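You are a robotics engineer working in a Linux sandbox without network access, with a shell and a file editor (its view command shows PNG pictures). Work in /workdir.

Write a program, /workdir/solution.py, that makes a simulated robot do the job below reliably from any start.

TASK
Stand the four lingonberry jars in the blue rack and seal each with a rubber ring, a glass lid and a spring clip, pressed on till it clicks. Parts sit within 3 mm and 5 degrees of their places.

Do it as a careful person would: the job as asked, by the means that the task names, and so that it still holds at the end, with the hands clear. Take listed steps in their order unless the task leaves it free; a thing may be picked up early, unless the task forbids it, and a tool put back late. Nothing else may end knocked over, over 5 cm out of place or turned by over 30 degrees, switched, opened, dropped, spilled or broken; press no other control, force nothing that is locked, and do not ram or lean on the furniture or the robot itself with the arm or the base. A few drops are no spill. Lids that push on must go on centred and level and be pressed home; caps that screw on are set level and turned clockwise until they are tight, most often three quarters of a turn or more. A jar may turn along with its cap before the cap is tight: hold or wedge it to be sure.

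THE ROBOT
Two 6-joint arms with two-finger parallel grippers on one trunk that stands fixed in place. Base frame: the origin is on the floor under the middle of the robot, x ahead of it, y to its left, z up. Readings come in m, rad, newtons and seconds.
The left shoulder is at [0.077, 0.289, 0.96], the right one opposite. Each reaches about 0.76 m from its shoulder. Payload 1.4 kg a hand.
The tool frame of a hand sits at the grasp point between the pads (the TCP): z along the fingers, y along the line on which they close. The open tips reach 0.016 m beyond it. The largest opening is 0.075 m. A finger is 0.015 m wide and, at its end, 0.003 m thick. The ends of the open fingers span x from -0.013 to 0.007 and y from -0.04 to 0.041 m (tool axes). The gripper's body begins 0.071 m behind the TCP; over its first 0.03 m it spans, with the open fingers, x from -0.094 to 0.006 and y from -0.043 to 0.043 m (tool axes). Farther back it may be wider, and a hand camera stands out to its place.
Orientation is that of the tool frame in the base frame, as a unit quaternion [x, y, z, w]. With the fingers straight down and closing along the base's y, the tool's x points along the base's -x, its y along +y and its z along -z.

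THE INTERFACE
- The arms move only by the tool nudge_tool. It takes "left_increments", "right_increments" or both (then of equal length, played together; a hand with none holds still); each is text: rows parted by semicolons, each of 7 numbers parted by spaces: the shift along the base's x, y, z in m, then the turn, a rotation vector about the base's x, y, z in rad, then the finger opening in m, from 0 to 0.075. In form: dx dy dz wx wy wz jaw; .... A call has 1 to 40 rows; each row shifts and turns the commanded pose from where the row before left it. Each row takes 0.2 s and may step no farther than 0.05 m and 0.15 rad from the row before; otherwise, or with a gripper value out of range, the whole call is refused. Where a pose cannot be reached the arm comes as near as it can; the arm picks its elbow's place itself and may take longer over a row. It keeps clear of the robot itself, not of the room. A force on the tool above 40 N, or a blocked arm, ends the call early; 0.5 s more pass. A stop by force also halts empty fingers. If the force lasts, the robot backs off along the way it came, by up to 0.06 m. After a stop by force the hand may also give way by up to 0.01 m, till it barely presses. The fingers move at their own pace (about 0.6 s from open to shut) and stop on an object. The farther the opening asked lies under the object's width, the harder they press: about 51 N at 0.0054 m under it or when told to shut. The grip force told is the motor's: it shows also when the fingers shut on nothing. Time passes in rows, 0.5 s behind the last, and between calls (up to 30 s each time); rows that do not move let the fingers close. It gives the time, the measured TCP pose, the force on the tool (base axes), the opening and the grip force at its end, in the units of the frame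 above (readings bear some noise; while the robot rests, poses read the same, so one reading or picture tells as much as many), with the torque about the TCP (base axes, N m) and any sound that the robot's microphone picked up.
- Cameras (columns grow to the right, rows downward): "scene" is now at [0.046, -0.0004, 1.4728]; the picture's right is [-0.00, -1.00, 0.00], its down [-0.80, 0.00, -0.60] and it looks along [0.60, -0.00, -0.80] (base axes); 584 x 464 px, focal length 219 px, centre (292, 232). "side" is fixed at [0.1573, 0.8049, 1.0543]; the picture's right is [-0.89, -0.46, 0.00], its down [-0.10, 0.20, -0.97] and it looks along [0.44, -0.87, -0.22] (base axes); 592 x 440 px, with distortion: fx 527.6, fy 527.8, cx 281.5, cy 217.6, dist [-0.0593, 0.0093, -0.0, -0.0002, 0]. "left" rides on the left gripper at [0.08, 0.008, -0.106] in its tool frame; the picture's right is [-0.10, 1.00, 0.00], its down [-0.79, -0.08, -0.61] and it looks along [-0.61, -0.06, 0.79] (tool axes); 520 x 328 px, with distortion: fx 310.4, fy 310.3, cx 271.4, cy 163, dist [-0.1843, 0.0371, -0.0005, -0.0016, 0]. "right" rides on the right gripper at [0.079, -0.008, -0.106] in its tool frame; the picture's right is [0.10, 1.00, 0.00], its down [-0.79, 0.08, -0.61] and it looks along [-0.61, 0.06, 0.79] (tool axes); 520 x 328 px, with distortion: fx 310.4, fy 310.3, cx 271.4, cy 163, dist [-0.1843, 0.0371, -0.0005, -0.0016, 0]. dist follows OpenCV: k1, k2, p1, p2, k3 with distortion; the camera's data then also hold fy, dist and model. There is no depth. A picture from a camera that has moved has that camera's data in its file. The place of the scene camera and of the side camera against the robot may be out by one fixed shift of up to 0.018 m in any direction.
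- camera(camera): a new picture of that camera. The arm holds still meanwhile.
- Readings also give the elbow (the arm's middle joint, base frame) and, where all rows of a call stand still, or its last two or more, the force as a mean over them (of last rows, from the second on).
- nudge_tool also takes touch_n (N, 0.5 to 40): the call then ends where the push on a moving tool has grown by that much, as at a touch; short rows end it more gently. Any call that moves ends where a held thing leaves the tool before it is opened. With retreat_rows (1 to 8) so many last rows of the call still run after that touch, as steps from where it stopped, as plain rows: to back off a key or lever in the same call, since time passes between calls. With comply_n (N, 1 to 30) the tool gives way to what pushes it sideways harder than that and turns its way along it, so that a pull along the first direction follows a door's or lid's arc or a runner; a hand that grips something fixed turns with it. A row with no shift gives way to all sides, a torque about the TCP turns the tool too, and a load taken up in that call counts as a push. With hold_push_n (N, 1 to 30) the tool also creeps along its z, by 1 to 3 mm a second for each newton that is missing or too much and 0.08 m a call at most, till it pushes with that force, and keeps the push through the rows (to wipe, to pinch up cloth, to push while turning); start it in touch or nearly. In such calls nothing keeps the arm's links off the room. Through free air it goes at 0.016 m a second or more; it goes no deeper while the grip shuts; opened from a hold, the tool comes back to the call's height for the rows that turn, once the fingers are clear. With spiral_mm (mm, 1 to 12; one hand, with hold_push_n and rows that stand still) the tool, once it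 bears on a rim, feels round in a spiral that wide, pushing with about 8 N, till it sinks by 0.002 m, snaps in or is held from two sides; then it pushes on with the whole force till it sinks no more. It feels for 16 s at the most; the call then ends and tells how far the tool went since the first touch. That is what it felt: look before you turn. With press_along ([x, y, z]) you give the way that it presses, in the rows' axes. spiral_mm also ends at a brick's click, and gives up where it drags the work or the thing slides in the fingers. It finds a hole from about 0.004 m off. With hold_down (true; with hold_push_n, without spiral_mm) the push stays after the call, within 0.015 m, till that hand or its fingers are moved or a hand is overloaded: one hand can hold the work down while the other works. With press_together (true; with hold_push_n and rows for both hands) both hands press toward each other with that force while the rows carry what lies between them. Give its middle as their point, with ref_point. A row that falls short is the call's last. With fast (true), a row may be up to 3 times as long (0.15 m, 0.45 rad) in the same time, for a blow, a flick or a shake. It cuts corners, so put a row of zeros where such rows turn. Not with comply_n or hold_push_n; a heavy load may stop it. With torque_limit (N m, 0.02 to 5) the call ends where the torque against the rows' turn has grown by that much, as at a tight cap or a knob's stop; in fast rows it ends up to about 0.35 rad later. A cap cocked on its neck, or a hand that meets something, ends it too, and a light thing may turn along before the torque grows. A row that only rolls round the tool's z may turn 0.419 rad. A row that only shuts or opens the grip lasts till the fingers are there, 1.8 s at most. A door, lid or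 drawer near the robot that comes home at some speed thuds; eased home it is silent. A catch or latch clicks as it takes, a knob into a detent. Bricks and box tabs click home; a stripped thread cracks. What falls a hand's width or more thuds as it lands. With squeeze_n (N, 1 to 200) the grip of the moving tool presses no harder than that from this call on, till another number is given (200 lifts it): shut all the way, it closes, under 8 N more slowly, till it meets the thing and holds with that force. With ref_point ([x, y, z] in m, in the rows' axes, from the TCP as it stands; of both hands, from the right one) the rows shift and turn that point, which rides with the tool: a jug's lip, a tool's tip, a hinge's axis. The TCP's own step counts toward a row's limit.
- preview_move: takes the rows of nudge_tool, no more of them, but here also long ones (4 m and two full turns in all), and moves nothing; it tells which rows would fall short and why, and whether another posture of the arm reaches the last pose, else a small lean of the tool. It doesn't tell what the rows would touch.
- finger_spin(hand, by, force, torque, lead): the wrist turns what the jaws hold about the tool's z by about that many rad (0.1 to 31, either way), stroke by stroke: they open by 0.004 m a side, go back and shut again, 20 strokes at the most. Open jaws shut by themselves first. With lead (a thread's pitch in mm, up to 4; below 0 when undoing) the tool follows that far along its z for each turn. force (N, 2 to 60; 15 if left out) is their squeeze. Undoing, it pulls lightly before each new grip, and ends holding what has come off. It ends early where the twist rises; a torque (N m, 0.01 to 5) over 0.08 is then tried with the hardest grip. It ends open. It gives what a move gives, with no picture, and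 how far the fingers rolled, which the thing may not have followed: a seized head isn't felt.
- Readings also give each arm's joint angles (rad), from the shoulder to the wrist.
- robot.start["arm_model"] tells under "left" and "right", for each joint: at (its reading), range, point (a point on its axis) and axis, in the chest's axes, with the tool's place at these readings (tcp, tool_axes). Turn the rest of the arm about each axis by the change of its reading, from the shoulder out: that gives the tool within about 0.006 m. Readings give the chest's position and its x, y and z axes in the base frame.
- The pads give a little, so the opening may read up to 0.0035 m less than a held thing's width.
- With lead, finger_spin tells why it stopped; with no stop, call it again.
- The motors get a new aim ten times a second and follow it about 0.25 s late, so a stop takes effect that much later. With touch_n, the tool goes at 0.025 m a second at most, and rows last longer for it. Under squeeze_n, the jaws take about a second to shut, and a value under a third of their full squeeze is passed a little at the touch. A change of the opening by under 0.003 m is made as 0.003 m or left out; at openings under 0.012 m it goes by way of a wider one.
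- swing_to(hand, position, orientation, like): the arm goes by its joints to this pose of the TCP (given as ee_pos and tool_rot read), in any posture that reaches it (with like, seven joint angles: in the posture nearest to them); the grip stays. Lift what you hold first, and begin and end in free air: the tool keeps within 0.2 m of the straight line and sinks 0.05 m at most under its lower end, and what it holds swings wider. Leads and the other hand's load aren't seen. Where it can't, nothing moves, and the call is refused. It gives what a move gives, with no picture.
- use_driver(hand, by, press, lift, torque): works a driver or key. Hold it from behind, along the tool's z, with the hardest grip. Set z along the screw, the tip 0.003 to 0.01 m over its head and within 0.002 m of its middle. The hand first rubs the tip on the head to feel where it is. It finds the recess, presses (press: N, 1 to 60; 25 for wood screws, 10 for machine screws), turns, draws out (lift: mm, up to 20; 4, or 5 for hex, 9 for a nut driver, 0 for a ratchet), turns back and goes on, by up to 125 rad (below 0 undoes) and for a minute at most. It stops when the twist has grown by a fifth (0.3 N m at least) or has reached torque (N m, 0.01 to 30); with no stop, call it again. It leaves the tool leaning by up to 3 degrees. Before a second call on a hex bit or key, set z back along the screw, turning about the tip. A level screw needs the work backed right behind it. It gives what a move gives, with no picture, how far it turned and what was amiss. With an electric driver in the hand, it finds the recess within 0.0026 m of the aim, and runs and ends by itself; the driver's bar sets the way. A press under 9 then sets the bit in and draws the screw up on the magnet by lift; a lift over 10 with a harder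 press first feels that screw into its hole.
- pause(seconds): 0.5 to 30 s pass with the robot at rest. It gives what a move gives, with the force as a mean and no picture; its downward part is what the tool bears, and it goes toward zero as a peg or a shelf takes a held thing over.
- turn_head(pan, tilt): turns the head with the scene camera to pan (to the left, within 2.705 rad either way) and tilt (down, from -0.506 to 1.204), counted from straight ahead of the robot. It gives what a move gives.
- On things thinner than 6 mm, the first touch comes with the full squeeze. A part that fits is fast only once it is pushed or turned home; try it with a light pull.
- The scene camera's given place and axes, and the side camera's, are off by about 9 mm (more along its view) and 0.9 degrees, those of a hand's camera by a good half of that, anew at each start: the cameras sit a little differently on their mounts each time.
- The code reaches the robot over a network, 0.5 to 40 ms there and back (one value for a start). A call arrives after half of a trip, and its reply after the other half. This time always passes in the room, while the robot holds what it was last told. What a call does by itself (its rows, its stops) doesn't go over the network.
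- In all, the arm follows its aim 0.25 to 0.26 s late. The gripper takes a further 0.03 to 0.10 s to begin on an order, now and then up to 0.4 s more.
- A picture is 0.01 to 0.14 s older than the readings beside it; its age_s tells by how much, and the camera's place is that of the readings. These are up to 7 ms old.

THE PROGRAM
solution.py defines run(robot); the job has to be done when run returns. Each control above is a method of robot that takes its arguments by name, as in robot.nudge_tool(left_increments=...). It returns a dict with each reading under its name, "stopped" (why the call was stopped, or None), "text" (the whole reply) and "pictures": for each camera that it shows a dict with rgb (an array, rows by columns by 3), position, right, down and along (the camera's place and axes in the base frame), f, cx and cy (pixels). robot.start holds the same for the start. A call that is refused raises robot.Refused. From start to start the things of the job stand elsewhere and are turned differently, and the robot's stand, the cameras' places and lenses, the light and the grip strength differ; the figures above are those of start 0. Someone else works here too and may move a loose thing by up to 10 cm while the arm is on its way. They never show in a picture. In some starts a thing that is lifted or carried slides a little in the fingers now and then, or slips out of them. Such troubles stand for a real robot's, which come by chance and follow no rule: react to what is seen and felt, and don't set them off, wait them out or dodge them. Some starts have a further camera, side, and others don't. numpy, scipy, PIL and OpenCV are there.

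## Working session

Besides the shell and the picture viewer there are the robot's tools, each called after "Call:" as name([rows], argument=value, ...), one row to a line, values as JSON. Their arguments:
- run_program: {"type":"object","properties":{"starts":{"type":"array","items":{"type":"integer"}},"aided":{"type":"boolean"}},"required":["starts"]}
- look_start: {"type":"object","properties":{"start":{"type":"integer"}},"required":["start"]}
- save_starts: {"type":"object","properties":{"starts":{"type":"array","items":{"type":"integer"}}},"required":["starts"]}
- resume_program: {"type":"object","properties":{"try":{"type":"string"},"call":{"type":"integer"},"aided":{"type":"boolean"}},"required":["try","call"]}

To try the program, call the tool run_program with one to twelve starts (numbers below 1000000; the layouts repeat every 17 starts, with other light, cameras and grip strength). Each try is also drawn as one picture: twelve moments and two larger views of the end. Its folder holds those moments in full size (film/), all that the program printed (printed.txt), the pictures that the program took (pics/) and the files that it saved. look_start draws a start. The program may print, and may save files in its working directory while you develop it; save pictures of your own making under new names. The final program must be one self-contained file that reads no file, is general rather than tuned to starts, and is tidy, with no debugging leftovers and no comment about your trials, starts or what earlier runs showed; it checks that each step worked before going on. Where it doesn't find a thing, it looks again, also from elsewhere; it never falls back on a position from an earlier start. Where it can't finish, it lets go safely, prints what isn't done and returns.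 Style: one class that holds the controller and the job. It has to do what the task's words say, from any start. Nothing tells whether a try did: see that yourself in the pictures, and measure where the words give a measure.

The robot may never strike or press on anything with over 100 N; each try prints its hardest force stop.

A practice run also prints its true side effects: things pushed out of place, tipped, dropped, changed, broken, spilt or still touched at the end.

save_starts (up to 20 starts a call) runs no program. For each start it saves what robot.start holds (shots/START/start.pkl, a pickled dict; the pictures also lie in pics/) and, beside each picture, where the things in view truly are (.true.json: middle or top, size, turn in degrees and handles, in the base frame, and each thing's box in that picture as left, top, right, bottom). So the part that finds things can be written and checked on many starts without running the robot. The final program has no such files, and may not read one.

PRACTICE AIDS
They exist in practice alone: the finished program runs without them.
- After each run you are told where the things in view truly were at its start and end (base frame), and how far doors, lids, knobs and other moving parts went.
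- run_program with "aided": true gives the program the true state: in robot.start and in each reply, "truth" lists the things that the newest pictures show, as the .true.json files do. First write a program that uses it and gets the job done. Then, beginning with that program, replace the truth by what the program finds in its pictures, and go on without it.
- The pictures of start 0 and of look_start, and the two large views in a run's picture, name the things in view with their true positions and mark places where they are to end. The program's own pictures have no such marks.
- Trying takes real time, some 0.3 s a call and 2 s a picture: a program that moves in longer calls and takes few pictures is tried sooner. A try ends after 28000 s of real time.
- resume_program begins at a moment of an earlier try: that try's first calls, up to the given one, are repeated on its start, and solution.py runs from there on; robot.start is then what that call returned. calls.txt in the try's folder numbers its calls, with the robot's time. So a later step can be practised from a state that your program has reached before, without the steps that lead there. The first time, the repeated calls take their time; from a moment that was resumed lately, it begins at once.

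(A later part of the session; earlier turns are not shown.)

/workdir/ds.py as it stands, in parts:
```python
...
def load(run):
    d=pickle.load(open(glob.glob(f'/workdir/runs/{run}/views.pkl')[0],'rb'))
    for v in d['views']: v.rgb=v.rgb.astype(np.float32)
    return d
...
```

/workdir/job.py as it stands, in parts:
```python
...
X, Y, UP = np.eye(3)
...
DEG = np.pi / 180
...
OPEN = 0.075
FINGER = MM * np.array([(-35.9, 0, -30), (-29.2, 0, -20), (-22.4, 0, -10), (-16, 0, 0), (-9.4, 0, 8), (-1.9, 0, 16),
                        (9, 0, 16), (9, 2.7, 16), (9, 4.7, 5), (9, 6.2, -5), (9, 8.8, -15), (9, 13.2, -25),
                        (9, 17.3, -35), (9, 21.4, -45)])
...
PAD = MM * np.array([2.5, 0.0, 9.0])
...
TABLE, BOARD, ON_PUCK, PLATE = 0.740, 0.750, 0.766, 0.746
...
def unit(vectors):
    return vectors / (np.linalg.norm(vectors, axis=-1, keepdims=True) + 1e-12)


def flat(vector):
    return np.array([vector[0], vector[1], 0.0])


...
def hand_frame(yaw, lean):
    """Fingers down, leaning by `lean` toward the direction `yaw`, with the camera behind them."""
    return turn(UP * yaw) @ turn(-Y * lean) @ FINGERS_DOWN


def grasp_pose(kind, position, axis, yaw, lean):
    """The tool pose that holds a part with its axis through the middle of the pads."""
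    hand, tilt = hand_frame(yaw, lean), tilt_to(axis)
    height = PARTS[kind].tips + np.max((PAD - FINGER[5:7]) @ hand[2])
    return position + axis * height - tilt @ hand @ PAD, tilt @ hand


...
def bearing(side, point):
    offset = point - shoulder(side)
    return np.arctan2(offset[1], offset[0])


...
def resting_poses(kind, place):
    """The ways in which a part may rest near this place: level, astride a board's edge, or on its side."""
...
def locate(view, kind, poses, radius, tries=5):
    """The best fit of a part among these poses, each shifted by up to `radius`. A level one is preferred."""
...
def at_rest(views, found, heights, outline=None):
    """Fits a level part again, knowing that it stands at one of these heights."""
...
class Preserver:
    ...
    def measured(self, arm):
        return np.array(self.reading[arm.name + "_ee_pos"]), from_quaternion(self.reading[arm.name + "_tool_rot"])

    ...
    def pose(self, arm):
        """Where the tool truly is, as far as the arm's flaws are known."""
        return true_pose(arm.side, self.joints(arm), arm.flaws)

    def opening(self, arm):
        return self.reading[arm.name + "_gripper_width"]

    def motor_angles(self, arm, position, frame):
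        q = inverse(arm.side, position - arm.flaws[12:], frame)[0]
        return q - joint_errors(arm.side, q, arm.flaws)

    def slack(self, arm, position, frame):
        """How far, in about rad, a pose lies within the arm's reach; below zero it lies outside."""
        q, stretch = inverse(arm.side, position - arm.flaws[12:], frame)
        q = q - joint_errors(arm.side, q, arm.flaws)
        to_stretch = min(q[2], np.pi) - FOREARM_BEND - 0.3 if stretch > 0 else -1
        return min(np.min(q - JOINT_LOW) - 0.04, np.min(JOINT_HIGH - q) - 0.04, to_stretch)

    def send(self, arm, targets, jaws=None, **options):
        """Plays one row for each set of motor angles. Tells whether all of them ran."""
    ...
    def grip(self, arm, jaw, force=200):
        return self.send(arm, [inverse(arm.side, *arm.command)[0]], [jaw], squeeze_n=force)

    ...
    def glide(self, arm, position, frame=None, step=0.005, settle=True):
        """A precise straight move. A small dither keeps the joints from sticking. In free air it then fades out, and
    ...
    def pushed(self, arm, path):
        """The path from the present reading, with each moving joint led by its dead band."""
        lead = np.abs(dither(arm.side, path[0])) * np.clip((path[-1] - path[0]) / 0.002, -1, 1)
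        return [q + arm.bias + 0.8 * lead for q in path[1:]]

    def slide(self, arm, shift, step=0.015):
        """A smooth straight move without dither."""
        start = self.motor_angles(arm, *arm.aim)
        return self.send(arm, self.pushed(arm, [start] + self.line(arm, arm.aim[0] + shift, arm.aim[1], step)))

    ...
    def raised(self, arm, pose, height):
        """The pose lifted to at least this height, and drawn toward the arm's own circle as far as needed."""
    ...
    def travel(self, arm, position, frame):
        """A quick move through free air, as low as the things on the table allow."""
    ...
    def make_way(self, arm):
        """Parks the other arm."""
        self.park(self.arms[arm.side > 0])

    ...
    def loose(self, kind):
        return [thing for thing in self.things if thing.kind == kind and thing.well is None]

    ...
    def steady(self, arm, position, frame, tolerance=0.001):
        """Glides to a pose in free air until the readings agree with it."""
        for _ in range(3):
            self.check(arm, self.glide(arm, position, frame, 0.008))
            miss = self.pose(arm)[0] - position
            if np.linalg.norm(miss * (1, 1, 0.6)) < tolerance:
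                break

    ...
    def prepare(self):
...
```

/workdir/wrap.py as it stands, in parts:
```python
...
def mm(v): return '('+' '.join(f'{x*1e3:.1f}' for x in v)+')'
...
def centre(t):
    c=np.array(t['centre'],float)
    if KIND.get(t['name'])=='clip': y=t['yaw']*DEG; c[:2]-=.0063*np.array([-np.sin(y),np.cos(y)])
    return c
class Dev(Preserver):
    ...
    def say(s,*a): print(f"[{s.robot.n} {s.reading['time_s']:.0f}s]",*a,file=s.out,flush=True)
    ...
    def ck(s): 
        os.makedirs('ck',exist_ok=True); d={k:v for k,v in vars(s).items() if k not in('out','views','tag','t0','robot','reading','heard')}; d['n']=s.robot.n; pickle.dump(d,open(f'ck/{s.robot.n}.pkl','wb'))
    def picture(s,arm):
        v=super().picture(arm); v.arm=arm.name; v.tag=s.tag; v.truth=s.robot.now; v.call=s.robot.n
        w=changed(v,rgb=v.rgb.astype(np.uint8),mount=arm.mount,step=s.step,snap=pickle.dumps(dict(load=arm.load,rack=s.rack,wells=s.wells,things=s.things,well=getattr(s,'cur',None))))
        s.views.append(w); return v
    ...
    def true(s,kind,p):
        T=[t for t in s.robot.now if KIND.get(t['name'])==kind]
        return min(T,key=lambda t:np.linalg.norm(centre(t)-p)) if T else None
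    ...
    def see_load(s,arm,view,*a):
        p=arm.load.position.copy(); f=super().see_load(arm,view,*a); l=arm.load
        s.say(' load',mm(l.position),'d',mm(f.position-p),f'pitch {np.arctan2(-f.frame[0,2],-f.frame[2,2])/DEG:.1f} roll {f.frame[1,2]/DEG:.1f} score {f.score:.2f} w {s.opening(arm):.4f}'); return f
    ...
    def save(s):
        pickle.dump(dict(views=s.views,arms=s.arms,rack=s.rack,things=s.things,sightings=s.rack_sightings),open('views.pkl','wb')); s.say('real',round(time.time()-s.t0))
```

View /workdir/v/a.png

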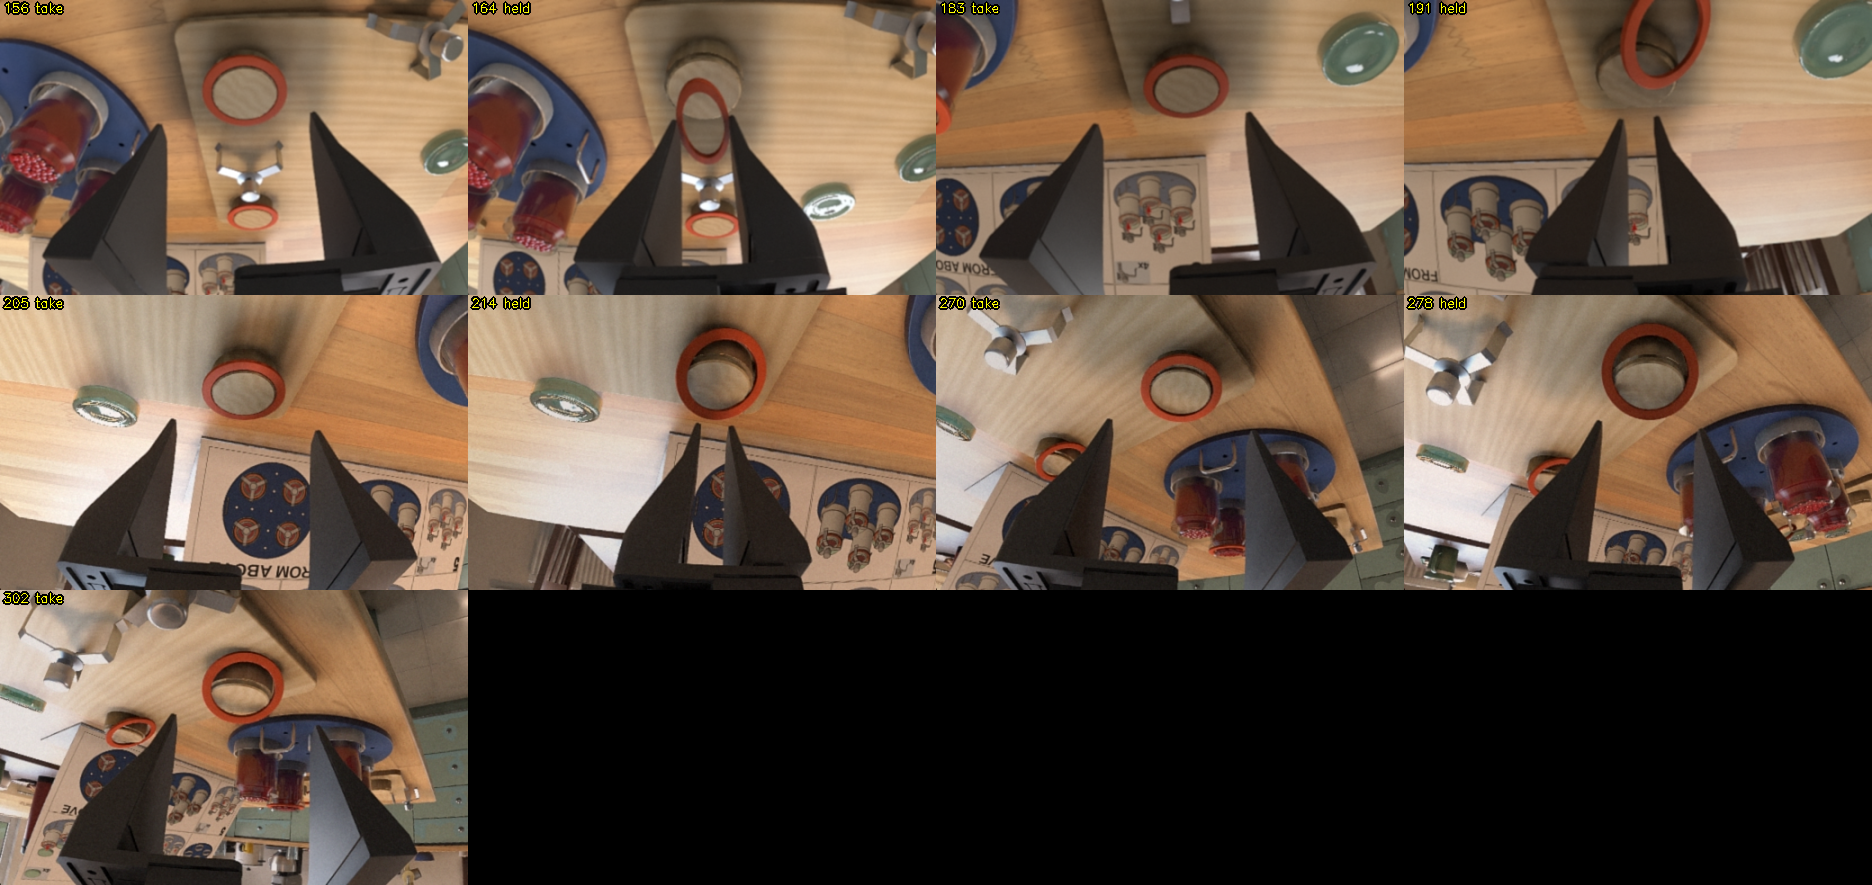

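```bash
cd /workdir && cat > solution.py <<'E'
import os; os.environ['OMP_NUM_THREADS']=os.environ['OPENBLAS_NUM_THREADS']='1'
import sys; sys.path.insert(0,'/workdir')
from wrap import *
def rows(b,arm,R,**k):
    txt=';'.join(f'{d[0]:.5f} {d[1]:.5f} {d[2]:.5f} 0 0 0 {j}' for d,j in R)
    b.reading=b.robot.nudge_tool(**{arm.name+'_increments':txt},**k); arm.jaw=R[-1][1]
    st=b.reading['stopped'] or 'out of reach' in b.reading['text']
    arm.command=b.measured(arm) if st else (arm.command[0]+sum(d for d,j in R),arm.command[1]); arm.aim=b.pose(arm); return b.reading['stopped']
def trial(b,arm,th,var,lean):
    b.make_way(arm); arm.jaw=OPEN; b.tag='take'
    yaw=bearing(arm.side,th.position)
    while b.slack(arm,grasp_pose('ring',th.position,UP,yaw,lean)[0]+UP*.05,hand_frame(yaw,lean))<0: lean+=3*DEG
    p,f=grasp_pose('ring',th.position,UP,yaw,lean); look=b.raised(arm,(p-f[:,2]*.065,f),0); b.travel(arm,*look); b.glide(arm,*look); v=b.picture(arm)
    fd=locate(v,'ring',resting_poses('ring',th.position),.02); fd=at_rest([v],fd,(ON_PUCK,)); t0=b.true('ring',th.position)
    if t0['tilt']>2: return False
    th.position=fd.position; p,f=grasp_pose('ring',th.position,UP,yaw,lean); p=p+UP*(.009-var['depth'])-unit(flat(f[:,0]))*var.get('dx',0)
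    b.steady(arm,p-f[:,2]*.025,f,.002); b.glide(arm,p,settle=False); e=b.pose(arm)[0]-p; Z=np.zeros(3); b.tag='held'
    if var['m']=='one': st=rows(b,arm,[(Z,.05)]*4+[(Z,.015)]+[(UP*var['up'],.015)]+[(Z,.015)]*2,squeeze_n=var['sq'],fast=var['up']>.049)
    else:
        b.grip(arm,.05,var['sq']); w=b.opening(arm); b.picture(arm)
        st=rows(b,arm,[(UP*var['up'],.015)]+[(Z,.015)]*var.get('tail',0),squeeze_n=var.get('sq2',200),fast=var['up']>.049)
    z=b.pose(arm)[0][2]-p[2]; v=b.picture(arm); t=b.true('ring',th.position); pos,fr=b.pose(arm); tips=pos[2]+np.min(FINGER[5:7]@fr[2])
    b.say(arm.name,var,f'lean {lean/DEG:.0f} err {mm(e)} stop {bool(st)} rose {z*1e3:.0f} w {b.opening(arm):.4f} ring over tips {(t["centre"][2]-tips)*1e3:.1f} tilt {t["tilt"]} moved {mm(centre(t)-centre(t0))}')
    if abs(b.opening(arm)-.0254)<.005:
        arm.load=Record(thing=th,position=(np.array([*(pos+fr@PAD)[:2],t['centre'][2]-.0015])-pos)@fr,frame=fr.T@np.array([np.cross(fr[:,1],UP),fr[:,1],UP]).T)
        b.see_load(arm,v); ld=arm.load.position; arm.load=None
        goal=th.position-f@ld; goal[2]=ON_PUCK+.0045+.003-np.min(FINGER[5:7]@f[2]); b.steady(arm,goal+UP*.008,f); b.steady(arm,goal,f,.0007); b.grip(arm,.05); b.grip(arm,OPEN)
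        b.slide(arm,UP*.04); b.picture(arm); t=b.true('ring',th.position); b.say('   back',t['tilt'],mm(centre(t)-centre(t0)))
    else: arm.jaw=OPEN; b.slide(arm,UP*.04)
    return True
V=[dict(m='two',depth=.007,up=.07,sq=20),dict(m='one',depth=.007,up=.07,sq=200),dict(m='two',depth=.007,up=.045,sq=20),dict(m='two',depth=.007,up=.07,sq=20,dx=-.003)]
def run(robot):
    b=Dev(robot)
    try:
        b.prepare(); b.ck(); k=int(os.getcwd().split('start')[-1])
        for th in sorted(b.loose('ring'),key=lambda t:t.position[1]):
            arm=b.arms[int(th.position[1]<b.rack.position[1])]
            for i in range(2):
                k+=1
                if not trial(b,arm,th,V[k%len(V)],10*DEG): break
    except Exception: b.say(traceback.format_exc())
    finally: b.save()
E
```

```text
(no output)
```

Call:
run_program(starts=[0,1], aided=true)

```text
start 0: the program ran to its end; ended at 166 s after 105 calls; force stops 0; side effects: none; picture: runs/035_start0/film.png
truly, at the start (base frame, m): preserving rack middle [0.513, -0.068, 0.759], turned -87.0 degrees; lingonberry jar middle [0.678, 0.33, 0.768], turned 80.0 degrees; rubber ring middle [0.56, 0.13, 0.767], turned -90.0 degrees; glass lid middle [0.64, 0.208, 0.746], turned -118.0 degrees; lingonberry jar middle [0.636, -0.449, 0.776], turned 135.0 degrees; rubber ring middle [0.551, -0.249, 0.767], turned -87.0 degrees; glass lid middle [0.578, -0.322, 0.756], turned 74.0 degrees; lingonberry jar middle [0.392, 0.347, 0.786], turned -90.0 degrees; rubber ring middle [0.39, 0.13, 0.767], turned -90.0 degrees; glass lid middle [0.475, 0.33, 0.756], turned -90.0 degrees; lingonberry jar middle [0.393, -0.459, 0.786], turned -87.0 degrees; rubber ring middle [0.381, -0.259, 0.767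], turned -87.0 degrees; glass lid middle [0.478, -0.454, 0.756], turned -87.0 degrees; spring clip middle [0.468, 0.217, 0.772], turned 122.0 degrees; spring clip middle [0.472, -0.251, 0.772], turned -62.0 degrees; spring clip middle [0.359, 0.205, 0.77], turned -115.0 degrees
truly, at the end (base frame, m): preserving rack middle [0.513, -0.068, 0.759], turned -87.0 degrees; lingonberry jar middle [0.678, 0.33, 0.768], turned 80.0 degrees; rubber ring middle [0.56, 0.132, 0.767], turned -94.0 degrees; glass lid middle [0.64, 0.208, 0.746], turned -118.0 degrees; lingonberry jar middle [0.636, -0.449, 0.776], turned 135.0 degrees; rubber ring middle [0.54, -0.243, 0.766], turned -63.0 degrees; glass lid middle [0.575, -0.304, 0.756], turned 79.0 degrees; lingonberry jar middle [0.392, 0.348, 0.786], turned -90.0 degrees; rubber ring middle [0.39, 0.132, 0.769], turned -94.0 degrees; glass lid middle [0.475, 0.331, 0.756], turned -90.0 degrees; lingonberry jar middle [0.392, -0.457, 0.786], turned -85.0 degrees; rubber ring middle [0.369, -0.265, 0.766], turned -80.0 degrees; glass lid middle [0.479, -0.448, 0.756], turned -84.0 degrees; spring clip middle [0.468, 0.218, 0.772], turned 122.0 degrees; spring clip middle [0.511, -0.292, 0.772], turned -81.0 degrees; spring clip middle [0.36, 0.206, 0.77], turned -115.0 degrees

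start 1: the program ran to its end; ended at 159 s after 107 calls; force stops 0; side effects: none; picture: runs/035_start1/film.png
truly, at the start (base frame, m): preserving rack middle [0.395, -0.014, 0.759], turned -100.0 degrees; lingonberry jar middle [0.47, 0.406, 0.786], turned -69.0 degrees; rubber ring middle [0.46, 0.18, 0.767], turned -90.0 degrees; glass lid middle [0.499, 0.248, 0.756], turned 28.0 degrees; lingonberry jar middle [0.476, -0.397, 0.786], turned 101.0 degrees; rubber ring middle [0.46, -0.2, 0.767], turned -90.0 degrees; glass lid middle [0.496, -0.264, 0.756], turned 50.0 degrees; lingonberry jar middle [0.353, 0.49, 0.768], turned 1.0 degrees; rubber ring middle [0.29, 0.18, 0.767], turned -90.0 degrees; glass lid middle [0.361, 0.161, 0.756], turned 85.0 degrees; lingonberry jar middle [0.272, -0.379, 0.786], turned 162.0 degrees; rubber ring middle [0.29, -0.2, 0.767], turned -90.0 degrees; glass lid middle [0.375, -0.4, 0.756], turned -90.0 degrees; spring clip middle [0.4, 0.286, 0.772], turned 87.0 degrees; spring clip middle [0.381, -0.197, 0.772], turned -65.0 degrees; spring clip middle [0.283, 0.302, 0.772], turned -13.0 degrees
truly, at the end (base frame, m): preserving rack middle [0.395, -0.014, 0.759], turned -100.0 degrees; lingonberry jar middle [0.47, 0.406, 0.786], turned -69.0 degrees; rubber ring middle [0.459, 0.18, 0.767], turned -84.0 degrees; glass lid middle [0.498, 0.249, 0.756], turned 28.0 degrees; lingonberry jar middle [0.476, -0.397, 0.786], turned 101.0 degrees; rubber ring middle [0.461, -0.199, 0.769], turned -94.0 degrees; glass lid middle [0.496, -0.264, 0.756], turned 50.0 degrees; lingonberry jar middle [0.353, 0.49, 0.768], turned 1.0 degrees; rubber ring middle [0.281, 0.187, 0.766], turned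 -96.0 degrees; glass lid middle [0.36, 0.162, 0.756], turned 85.0 degrees; lingonberry jar middle [0.272, -0.379, 0.786], turned 162.0 degrees; rubber ring middle [0.128, -0.142, 0.047], turned -31.0 degrees; glass lid middle [0.375, -0.4, 0.756], turned -90.0 degrees; spring clip middle [0.4, 0.288, 0.772], turned 87.0 degrees; spring clip middle [0.38, -0.197, 0.772], turned -65.0 degrees; spring clip middle [0.283, 0.303, 0.772], turned -13.0 degrees
```

```bash
cd /workdir; cat runs/035_start*/out.txt | tr -d "'{}" | cut -c1-200
```

```text
[54 88s] right m: one, depth: 0.007, up: 0.07, sq: 200 lean 10 err (0.9 -0.9 1.0) stop True rose 66 w 0.0154 ring over tips -55.4 tilt 17 moved (-5.0 -3.0 2.0)
[67 106s] right m: two, depth: 0.007, up: 0.07, sq: 20, dx: -0.003 lean 10 err (0.7 0.1 4.3) stop True rose 59 w 0.0146 ring over tips -51.8 tilt 31 moved (-12.0 7.0 -1.0)
[80 130s] left m: one, depth: 0.007, up: 0.07, sq: 200 lean 16 err (0.3 -0.7 1.3) stop True rose 54 w 0.0146 ring over tips -46.3 tilt 0 moved (1.0 1.0 0.0)
[91 146s] left m: two, depth: 0.007, up: 0.045, sq: 20 lean 16 err (-1.7 1.2 0.9) stop True rose 37 w 0.0146 ring over tips -29.3 tilt 0 moved (0.0 1.0 0.0)
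[101 162s] left m: two, depth: 0.007, up: 0.07, sq: 20, dx: -0.003 lean 10 err (1.9 -1.5 4.4) stop True rose 66 w 0.0146 ring over tips -55.7 tilt 5 moved (-1.0 2.0 2.0)
[105 166s] real 180
[56 87s] right m: two, depth: 0.007, up: 0.045, sq: 20 lean 10 err (-1.1 -0.2 1.9) stop True rose 36 w 0.0145 ring over tips -26.6 tilt 8 moved (1.0 1.0 2.0)
[69 104s] right m: two, depth: 0.007, up: 0.07, sq: 20 lean 10 err (0.8 -0.0 1.7) stop True rose 65 w 0.0155 ring over tips -56.4 tilt 90 moved (-81.0 37.0 1.0)
[70 106s]   ! right [heard: thud]
[83 127s] left m: two, depth: 0.007, up: 0.045, sq: 20 lean 10 err (3.3 -0.9 1.0) stop True rose 36 w 0.0145 ring over tips -27.0 tilt 0 moved (0.0 0.0 0.0)
[93 140s] left m: two, depth: 0.007, up: 0.07, sq: 20, dx: -0.003 lean 10 err (0.4 0.1 2.8) stop True rose 61 w 0.0152 ring over tips -52.6 tilt 0 moved (-1.0 0.0 0.0)
[103 154s] left m: two, depth: 0.007, up: 0.07, sq: 20 lean 10 err (1.2 -0.3 1.0) stop True rose 69 w 0.0145 ring over tips -58.5 tilt 17 moved (-5.0 2.0 2.0)
[107 159s] real 198
```

```bash
cd /workdir && python3 - <<'E'
s=open('solution.py').read()
a=s.index("    if var['m']=='one'"); b=s.index("    z=b.pose")
s=s[:a]+'''    def st_(n):
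        b.picture(arm); t=b.true('ring',th.position); d=centre(t)-centre(t0); pos,fr=b.pose(arm); X_=unit(flat(fr[:,0]))
        b.say(f"    {n}: ring dx {d@X_*1e3:.0f} dz {d[2]*1e3:.0f} tilt {t['tilt']} | hand dx {(pos-p)@X_*1e3:.1f} tips {(pos[2]+np.min(FINGER[5:7]@fr[2]))*1e3:.1f} w {b.opening(arm)*1e3:.1f} F {b.reading[arm.name+'_grasp_force']}")
    b.grip(arm,.063,25); b.grip(arm,var['jaw'],25); st_('grip')
    for i in range(4):
        if not b.slide(arm,UP*.005,.01) or b.opening(arm)<var['jaw']+.002: break
    st_('pop')
    if var['down']: b.slide(arm,p-b.pose(arm)[0]-UP*.003,.005); st_('down')
    q=b.pushed(arm,[b.motor_angles(arm,*arm.aim),b.motor_angles(arm,arm.aim[0]+UP*var['up'],arm.aim[1])])[0]
    st=not b.send(arm,[q]*4,[var['jaw']]*var['wait']+[.015]*(4-var['wait']),squeeze_n=200); arm.aim=b.pose(arm)
'''+s[b:]
a=s.index("V=["); b=s.index("def run")
s=s[:a]+'''V=[dict(depth=.012,jaw=.0505,down=0,up=.03,wait=1,dx=0,lean=20),dict(depth=.012,jaw=.0505,down=1,up=.03,wait=1,dx=-.004,lean=20),dict(depth=.012,jaw=.0505,down=1,up=.03,wait=1,dx=.004,lean=20),dict(depth=.012,jaw=.0505,down=1,up=.03,wait=1,dx=0,lean=0)]
'''+s[b:]
s=s.replace("V[k%len(V)],10*DEG)","V[k%len(V)],V[k%len(V)]['lean']*DEG)")
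s=s.replace("-unit(flat(f[:,0]))*var.get('dx',0)","-unit(flat(f[:,0]))*var['dx']")
open('solution.py','w').write(s)
E
```

```text
(no output)
```

Call:
run_program(starts=[1,18], aided=true)

```text
start 1: the program ran to its end; ended at 188 s after 143 calls; force stops 0; side effects: none; picture: runs/036_start1/film.png
truly, at the start (base frame, m): preserving rack middle [0.395, -0.014, 0.759], turned -100.0 degrees; lingonberry jar middle [0.47, 0.406, 0.786], turned -69.0 degrees; rubber ring middle [0.46, 0.18, 0.767], turned -90.0 degrees; glass lid middle [0.499, 0.248, 0.756], turned 28.0 degrees; lingonberry jar middle [0.476, -0.397, 0.786], turned 101.0 degrees; rubber ring middle [0.46, -0.2, 0.767], turned -90.0 degrees; glass lid middle [0.496, -0.264, 0.756], turned 50.0 degrees; lingonberry jar middle [0.353, 0.49, 0.768], turned 1.0 degrees; rubber ring middle [0.29, 0.18, 0.767], turned -90.0 degrees; glass lid middle [0.361, 0.161, 0.756], turned 85.0 degrees; lingonberry jar middle [0.272, -0.379, 0.786], turned 162.0 degrees; rubber ring middle [0.29, -0.2, 0.767], turned -90.0 degrees; glass lid middle [0.375, -0.4, 0.756], turned -90.0 degrees; spring clip middle [0.4, 0.286, 0.772], turned 87.0 degrees; spring clip middle [0.381, -0.197, 0.772], turned -65.0 degrees; spring clip middle [0.283, 0.302, 0.772], turned -13.0 degrees
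truly, at the end (base frame, m): preserving rack middle [0.395, -0.014, 0.759], turned -100.0 degrees; lingonberry jar middle [0.47, 0.405, 0.786], turned -69.0 degrees; rubber ring middle [0.469, 0.176, 0.766], turned -115.0 degrees; glass lid middle [0.499, 0.247, 0.756], turned 28.0 degrees; lingonberry jar middle [0.475, -0.395, 0.786], turned 101.0 degrees; rubber ring middle [0.458, -0.205, 0.767], turned -79.0 degrees; glass lid middle [0.495, -0.263, 0.756], turned 50.0 degrees; lingonberry jar middle [0.353, 0.49, 0.768], turned 1.0 degrees; rubber ring middle [0.289, 0.18, 0.767], turned -90.0 degrees; glass lid middle [0.36, 0.16, 0.756], turned 85.0 degrees; lingonberry jar middle [0.271, -0.377, 0.786], turned 162.0 degrees; rubber ring middle [0.289, -0.198, 0.767], turned -87.0 degrees; glass lid middle [0.373, -0.398, 0.756], turned -90.0 degrees; spring clip middle [0.4, 0.286, 0.772], turned 86.0 degrees; spring clip middle [0.38, -0.197, 0.772], turned -65.0 degrees; spring clip middle [0.282, 0.303, 0.772], turned -14.0 degrees

start 18: the program ran to its end; ended at 199 s after 149 calls; force stops 0; side effects: none; picture: runs/036_start18/film.png
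truly, at the start (base frame, m): preserving rack middle [0.395, -0.014, 0.759], turned -100.0 degrees; lingonberry jar middle [0.47, 0.406, 0.786], turned -69.0 degrees; rubber ring middle [0.46, 0.18, 0.767], turned -90.0 degrees; glass lid middle [0.499, 0.248, 0.756], turned 28.0 degrees; lingonberry jar middle [0.476, -0.397, 0.786], turned 101.0 degrees; rubber ring middle [0.46, -0.2, 0.767], turned -90.0 degrees; glass lid middle [0.496, -0.264, 0.756], turned 50.0 degrees; lingonberry jar middle [0.353, 0.49, 0.768], turned 1.0 degrees; rubber ring middle [0.29, 0.18, 0.767], turned -90.0 degrees; glass lid middle [0.361, 0.161, 0.756], turned 85.0 degrees; lingonberry jar middle [0.272, -0.379, 0.786], turned 162.0 degrees; rubber ring middle [0.29, -0.2, 0.767], turned -90.0 degrees; glass lid middle [0.375, -0.4, 0.756], turned -90.0 degrees; spring clip middle [0.4, 0.286, 0.772], turned 87.0 degrees; spring clip middle [0.381, -0.197, 0.772], turned -65.0 degrees; spring clip middle [0.283, 0.302, 0.772], turned -13.0 degrees
truly, at the end (base frame, m): preserving rack middle [0.395, -0.014, 0.759], turned -100.0 degrees; lingonberry jar middle [0.462, 0.401, 0.786], turned -69.0 degrees; rubber ring middle [0.556, 0.236, 0.741], turned 91.0 degrees; glass lid middle [0.492, 0.244, 0.756], turned 28.0 degrees; lingonberry jar middle [0.476, -0.397, 0.786], turned 101.0 degrees; rubber ring middle [0.472, -0.164, 0.759], turned -2.0 degrees; glass lid middle [0.496, -0.264, 0.756], turned 50.0 degrees; lingonberry jar middle [0.353, 0.49, 0.768], turned 1.0 degrees; rubber ring middle [0.282, 0.183, 0.768], turned -95.0 degrees; glass lid middle [0.353, 0.159, 0.756], turned 84.0 degrees; lingonberry jar middle [0.272, -0.379, 0.786], turned 162.0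 degrees; rubber ring middle [0.251, -0.235, 0.751], turned -29.0 degrees; glass lid middle [0.375, -0.4, 0.756], turned -90.0 degrees; spring clip middle [0.394, 0.284, 0.772], turned 86.0 degrees; spring clip middle [0.381, -0.197, 0.772], turned -65.0 degrees; spring clip middle [0.277, 0.3, 0.772], turned -13.0 degrees
```

```bash
cd /workdir; cat runs/036_start*/out.txt | tr -d "'{}" | grep -v "left the tool" | sed 's/^\[\([0-9]*\) [0-9]*s\]/\1/' | cut -c1-200
```

```text
52   ! right ["right hand out of reach, approached as far as the arm can: row 3 (row 3: the arm would meet the robots body; "]
55     grip: ring dx 0 dz 0 tilt 0 | hand dx 4.8 tips 770.9 w 50.0 F 0.1
57     pop: ring dx 0 dz 0 tilt 0 | hand dx 5.1 tips 775.4 w 50.0 F 0.0
58   ! right ["right hand out of reach, approached as far as the arm can: row 1 (row 1: the arm would meet the robots body; "]
59     down: ring dx 0 dz 0 tilt 0 | hand dx 2.0 tips 772.4 w 50.0 F 0.0
61 right depth: 0.012, jaw: 0.0505, down: 1, up: 0.03, wait: 1, dx: 0.004, lean: 20 lean 20 err (-4.3 -1.4 17.3) stop False rose 47 w 0.0150 ring over tips -33.6 tilt 0 moved (0.0 0.0 0.0)
70     grip: ring dx -0 dz 1 tilt 0 | hand dx -1.4 tips 756.5 w 56.3 F 21.3
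73     pop: ring dx 0 dz 12 tilt 22 | hand dx -1.6 tips 764.6 w 52.7 F 0.4
75     down: ring dx -2 dz 22 tilt 90 | hand dx -2.9 tips 757.5 w 50.3 F 2.6
77 right depth: 0.012, jaw: 0.0505, down: 1, up: 0.03, wait: 1, dx: 0, lean: 0 lean 0 err (1.6 -0.0 2.6) stop False rose 23 w 0.0450 ring over tips 28.4 tilt 84 moved (8.0 -17.0 38.0)
86     grip: ring dx -1 dz 1 tilt 0 | hand dx 0.5 tips 756.8 w 56.8 F 21.7
89     pop: ring dx 0 dz 5 tilt 0 | hand dx -1.5 tips 765.6 w 48.3 F 0.2
91 right depth: 0.012, jaw: 0.0505, down: 0, up: 0.03, wait: 1, dx: 0, lean: 20 lean 20 err (-1.9 0.5 3.0) stop False rose 42 w 0.0152 ring over tips -28.7 tilt 23 moved (-1.0 -6.0 0.0)
104     grip: ring dx -0 dz 1 tilt 0 | hand dx 0.4 tips 755.3 w 56.5 F 20.6
107     pop: ring dx -11 dz 5 tilt 14 | hand dx -0.3 tips 762.4 w 54.0 F 27.7
109     down: ring dx -13 dz 3 tilt 13 | hand dx -1.6 tips 759.0 w 56.3 F 25.8
111 left depth: 0.012, jaw: 0.0505, down: 1, up: 0.03, wait: 1, dx: 0.004, lean: 20 lean 20 err (-0.8 -0.7 1.4) stop True rose 26 w 0.0145 ring over tips -12.6 tilt 34 moved (9.0 -4.0 0.0)
120   ! left ["left hand out of reach, approached as far as the arm can: row 3 (row 3: the arm would meet the robots body; s"]
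123     grip: ring dx 0 dz 0 tilt 0 | hand dx 1.8 tips 772.8 w 51.5 F 0.0
125     pop: ring dx 0 dz 0 tilt 0 | hand dx 3.9 tips 775.5 w 51.5 F 0.1
127 left depth: 0.012, jaw: 0.0505, down: 0, up: 0.03, wait: 1, dx: 0, lean: 20 lean 20 err (-1.9 0.2 19.2) stop False rose 54 w 0.0145 ring over tips -40.5 tilt 0 moved (0.0 0.0 0.0)
133   ! left ["left hand out of reach, approached as far as the arm can: row 3 (row 3: the arm would meet the robots body; s"]
136     grip: ring dx 0 dz 0 tilt 0 | hand dx 2.6 tips 772.3 w 51.0 F 0.0
138     pop: ring dx 0 dz 0 tilt 0 | hand dx 3.6 tips 777.0 w 51.0 F 0.0
139   ! left ["left hand out of reach, approached as far as the arm can: row 2 (row 2: the arm would meet the robots body; s"]
140     down: ring dx 0 dz 0 tilt 0 | hand dx 1.9 tips 773.2 w 51.0 F 0.1
142 left depth: 0.012, jaw: 0.0505, down: 1, up: 0.03, wait: 1, dx: -0.004, lean: 20 lean 20 err (-3.1 2.2 18.4) stop False rose 49 w 0.0150 ring over tips -35.8 tilt 0 moved (0.0 0.0 0.0)
143 real 247
55     grip: ring dx 0 dz 1 tilt 0 | hand dx -0.9 tips 755.0 w 56.3 F 21.3
58     pop: ring dx 6 dz 16 tilt 35 | hand dx -0.6 tips 758.5 w 52.6 F 0.1
60     down: ring dx 13 dz 27 tilt 94 | hand dx 0.8 tips 751.2 w 49.8 F 0.0
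62 right depth: 0.012, jaw: 0.0505, down: 1, up: 0.03, wait: 1, dx: 0, lean: 0 lean 0 err (0.0 0.9 1.5) stop False rose 28 w 0.0146 ring over tips -30.9 tilt 0 moved (-40.0 -35.0 -16.0)
68   ! right ["right hand out of reach, approached as far as the arm can: row 3 (row 3: the arm would meet the robots body; "]
71     grip: ring dx 0 dz 0 tilt 0 | hand dx 9.0 tips 774.2 w 50.1 F 0.0
73     pop: ring dx 0 dz 0 tilt 0 | hand dx 6.6 tips 779.1 w 50.1 F 0.1
75 right depth: 0.012, jaw: 0.0505, down: 0, up: 0.03, wait: 1, dx: 0, lean: 20 lean 20 err (-9.5 -4.2 20.5) stop False rose 57 w 0.0151 ring over tips -60.0 tilt 0 moved (0.0 0.0 0.0)
85     grip: ring dx 0 dz 1 tilt 1 | hand dx -0.2 tips 755.4 w 56.8 F 22.8
88     pop: ring dx -21 dz 12 tilt 90 | hand dx -0.9 tips 762.9 w 50.1 F 0.0
90     down: ring dx -20 dz 12 tilt 90 | hand dx 4.6 tips 753.0 w 50.1 F 0.0
92 right depth: 0.012, jaw: 0.0505, down: 1, up: 0.03, wait: 1, dx: -0.004, lean: 20 lean 20 err (-0.7 -0.4 1.3) stop False rose 30 w 0.0151 ring over tips -25.4 tilt 39 moved (12.0 36.0 -8.0)
106     grip: ring dx -1 dz 1 tilt 0 | hand dx -2.9 tips 759.1 w 56.6 F 20.9
110     pop: ring dx -17 dz 9 tilt 64 | hand dx -0.1 tips 766.5 w 50.1 F 0.0
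112     down: ring dx -14 dz 12 tilt 90 | hand dx 1.6 tips 756.3 w 50.1 F 0.1
114 left depth: 0.012, jaw: 0.0505, down: 1, up: 0.03, wait: 1, dx: 0, lean: 0 lean 0 err (3.0 -0.5 5.3) stop False rose 14 w 0.0487 ring over tips 16.5 tilt 90 moved (19.0 18.0 17.0)
123   ! left ["left hand out of reach, approached as far as the arm can: row 3 (row 3: the arm would meet the robots body; s"]
126     grip: ring dx 0 dz 0 tilt 0 | hand dx 9.1 tips 770.8 w 51.0 F 0.0
128     pop: ring dx 0 dz 0 tilt 0 | hand dx 7.5 tips 775.5 w 51.0 F 0.1
129   ! left ["left hand out of reach, approached as far as the arm can: row 1 (row 1: the arm would meet the robots body; s"]
130     down: ring dx 0 dz 0 tilt 0 | hand dx 4.8 tips 775.1 w 51.0 F 0.1
132 left depth: 0.012, jaw: 0.0505, down: 1, up: 0.03, wait: 1, dx: -0.004, lean: 20 lean 20 err (-11.2 5.1 16.6) stop False rose 46 w 0.0148 ring over tips -33.0 tilt 0 moved (0.0 0.0 0.0)
141     grip: ring dx -0 dz 1 tilt 0 | hand dx 3.4 tips 755.5 w 56.6 F 21.8
144     pop: ring dx -0 dz 4 tilt 0 | hand dx 2.0 tips 764.6 w 49.0 F 0.2
146     down: ring dx -0 dz 5 tilt 0 | hand dx -2.4 tips 755.4 w 49.0 F 0.4
148 left depth: 0.012, jaw: 0.0505, down: 1, up: 0.03, wait: 1, dx: 0.004, lean: 20 lean 20 err (-2.6 1.9 1.2) stop False rose 26 w 0.0468 ring over tips 10.2 tilt 4 moved (-6.0 1.0 23.0)
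149 real 266
```

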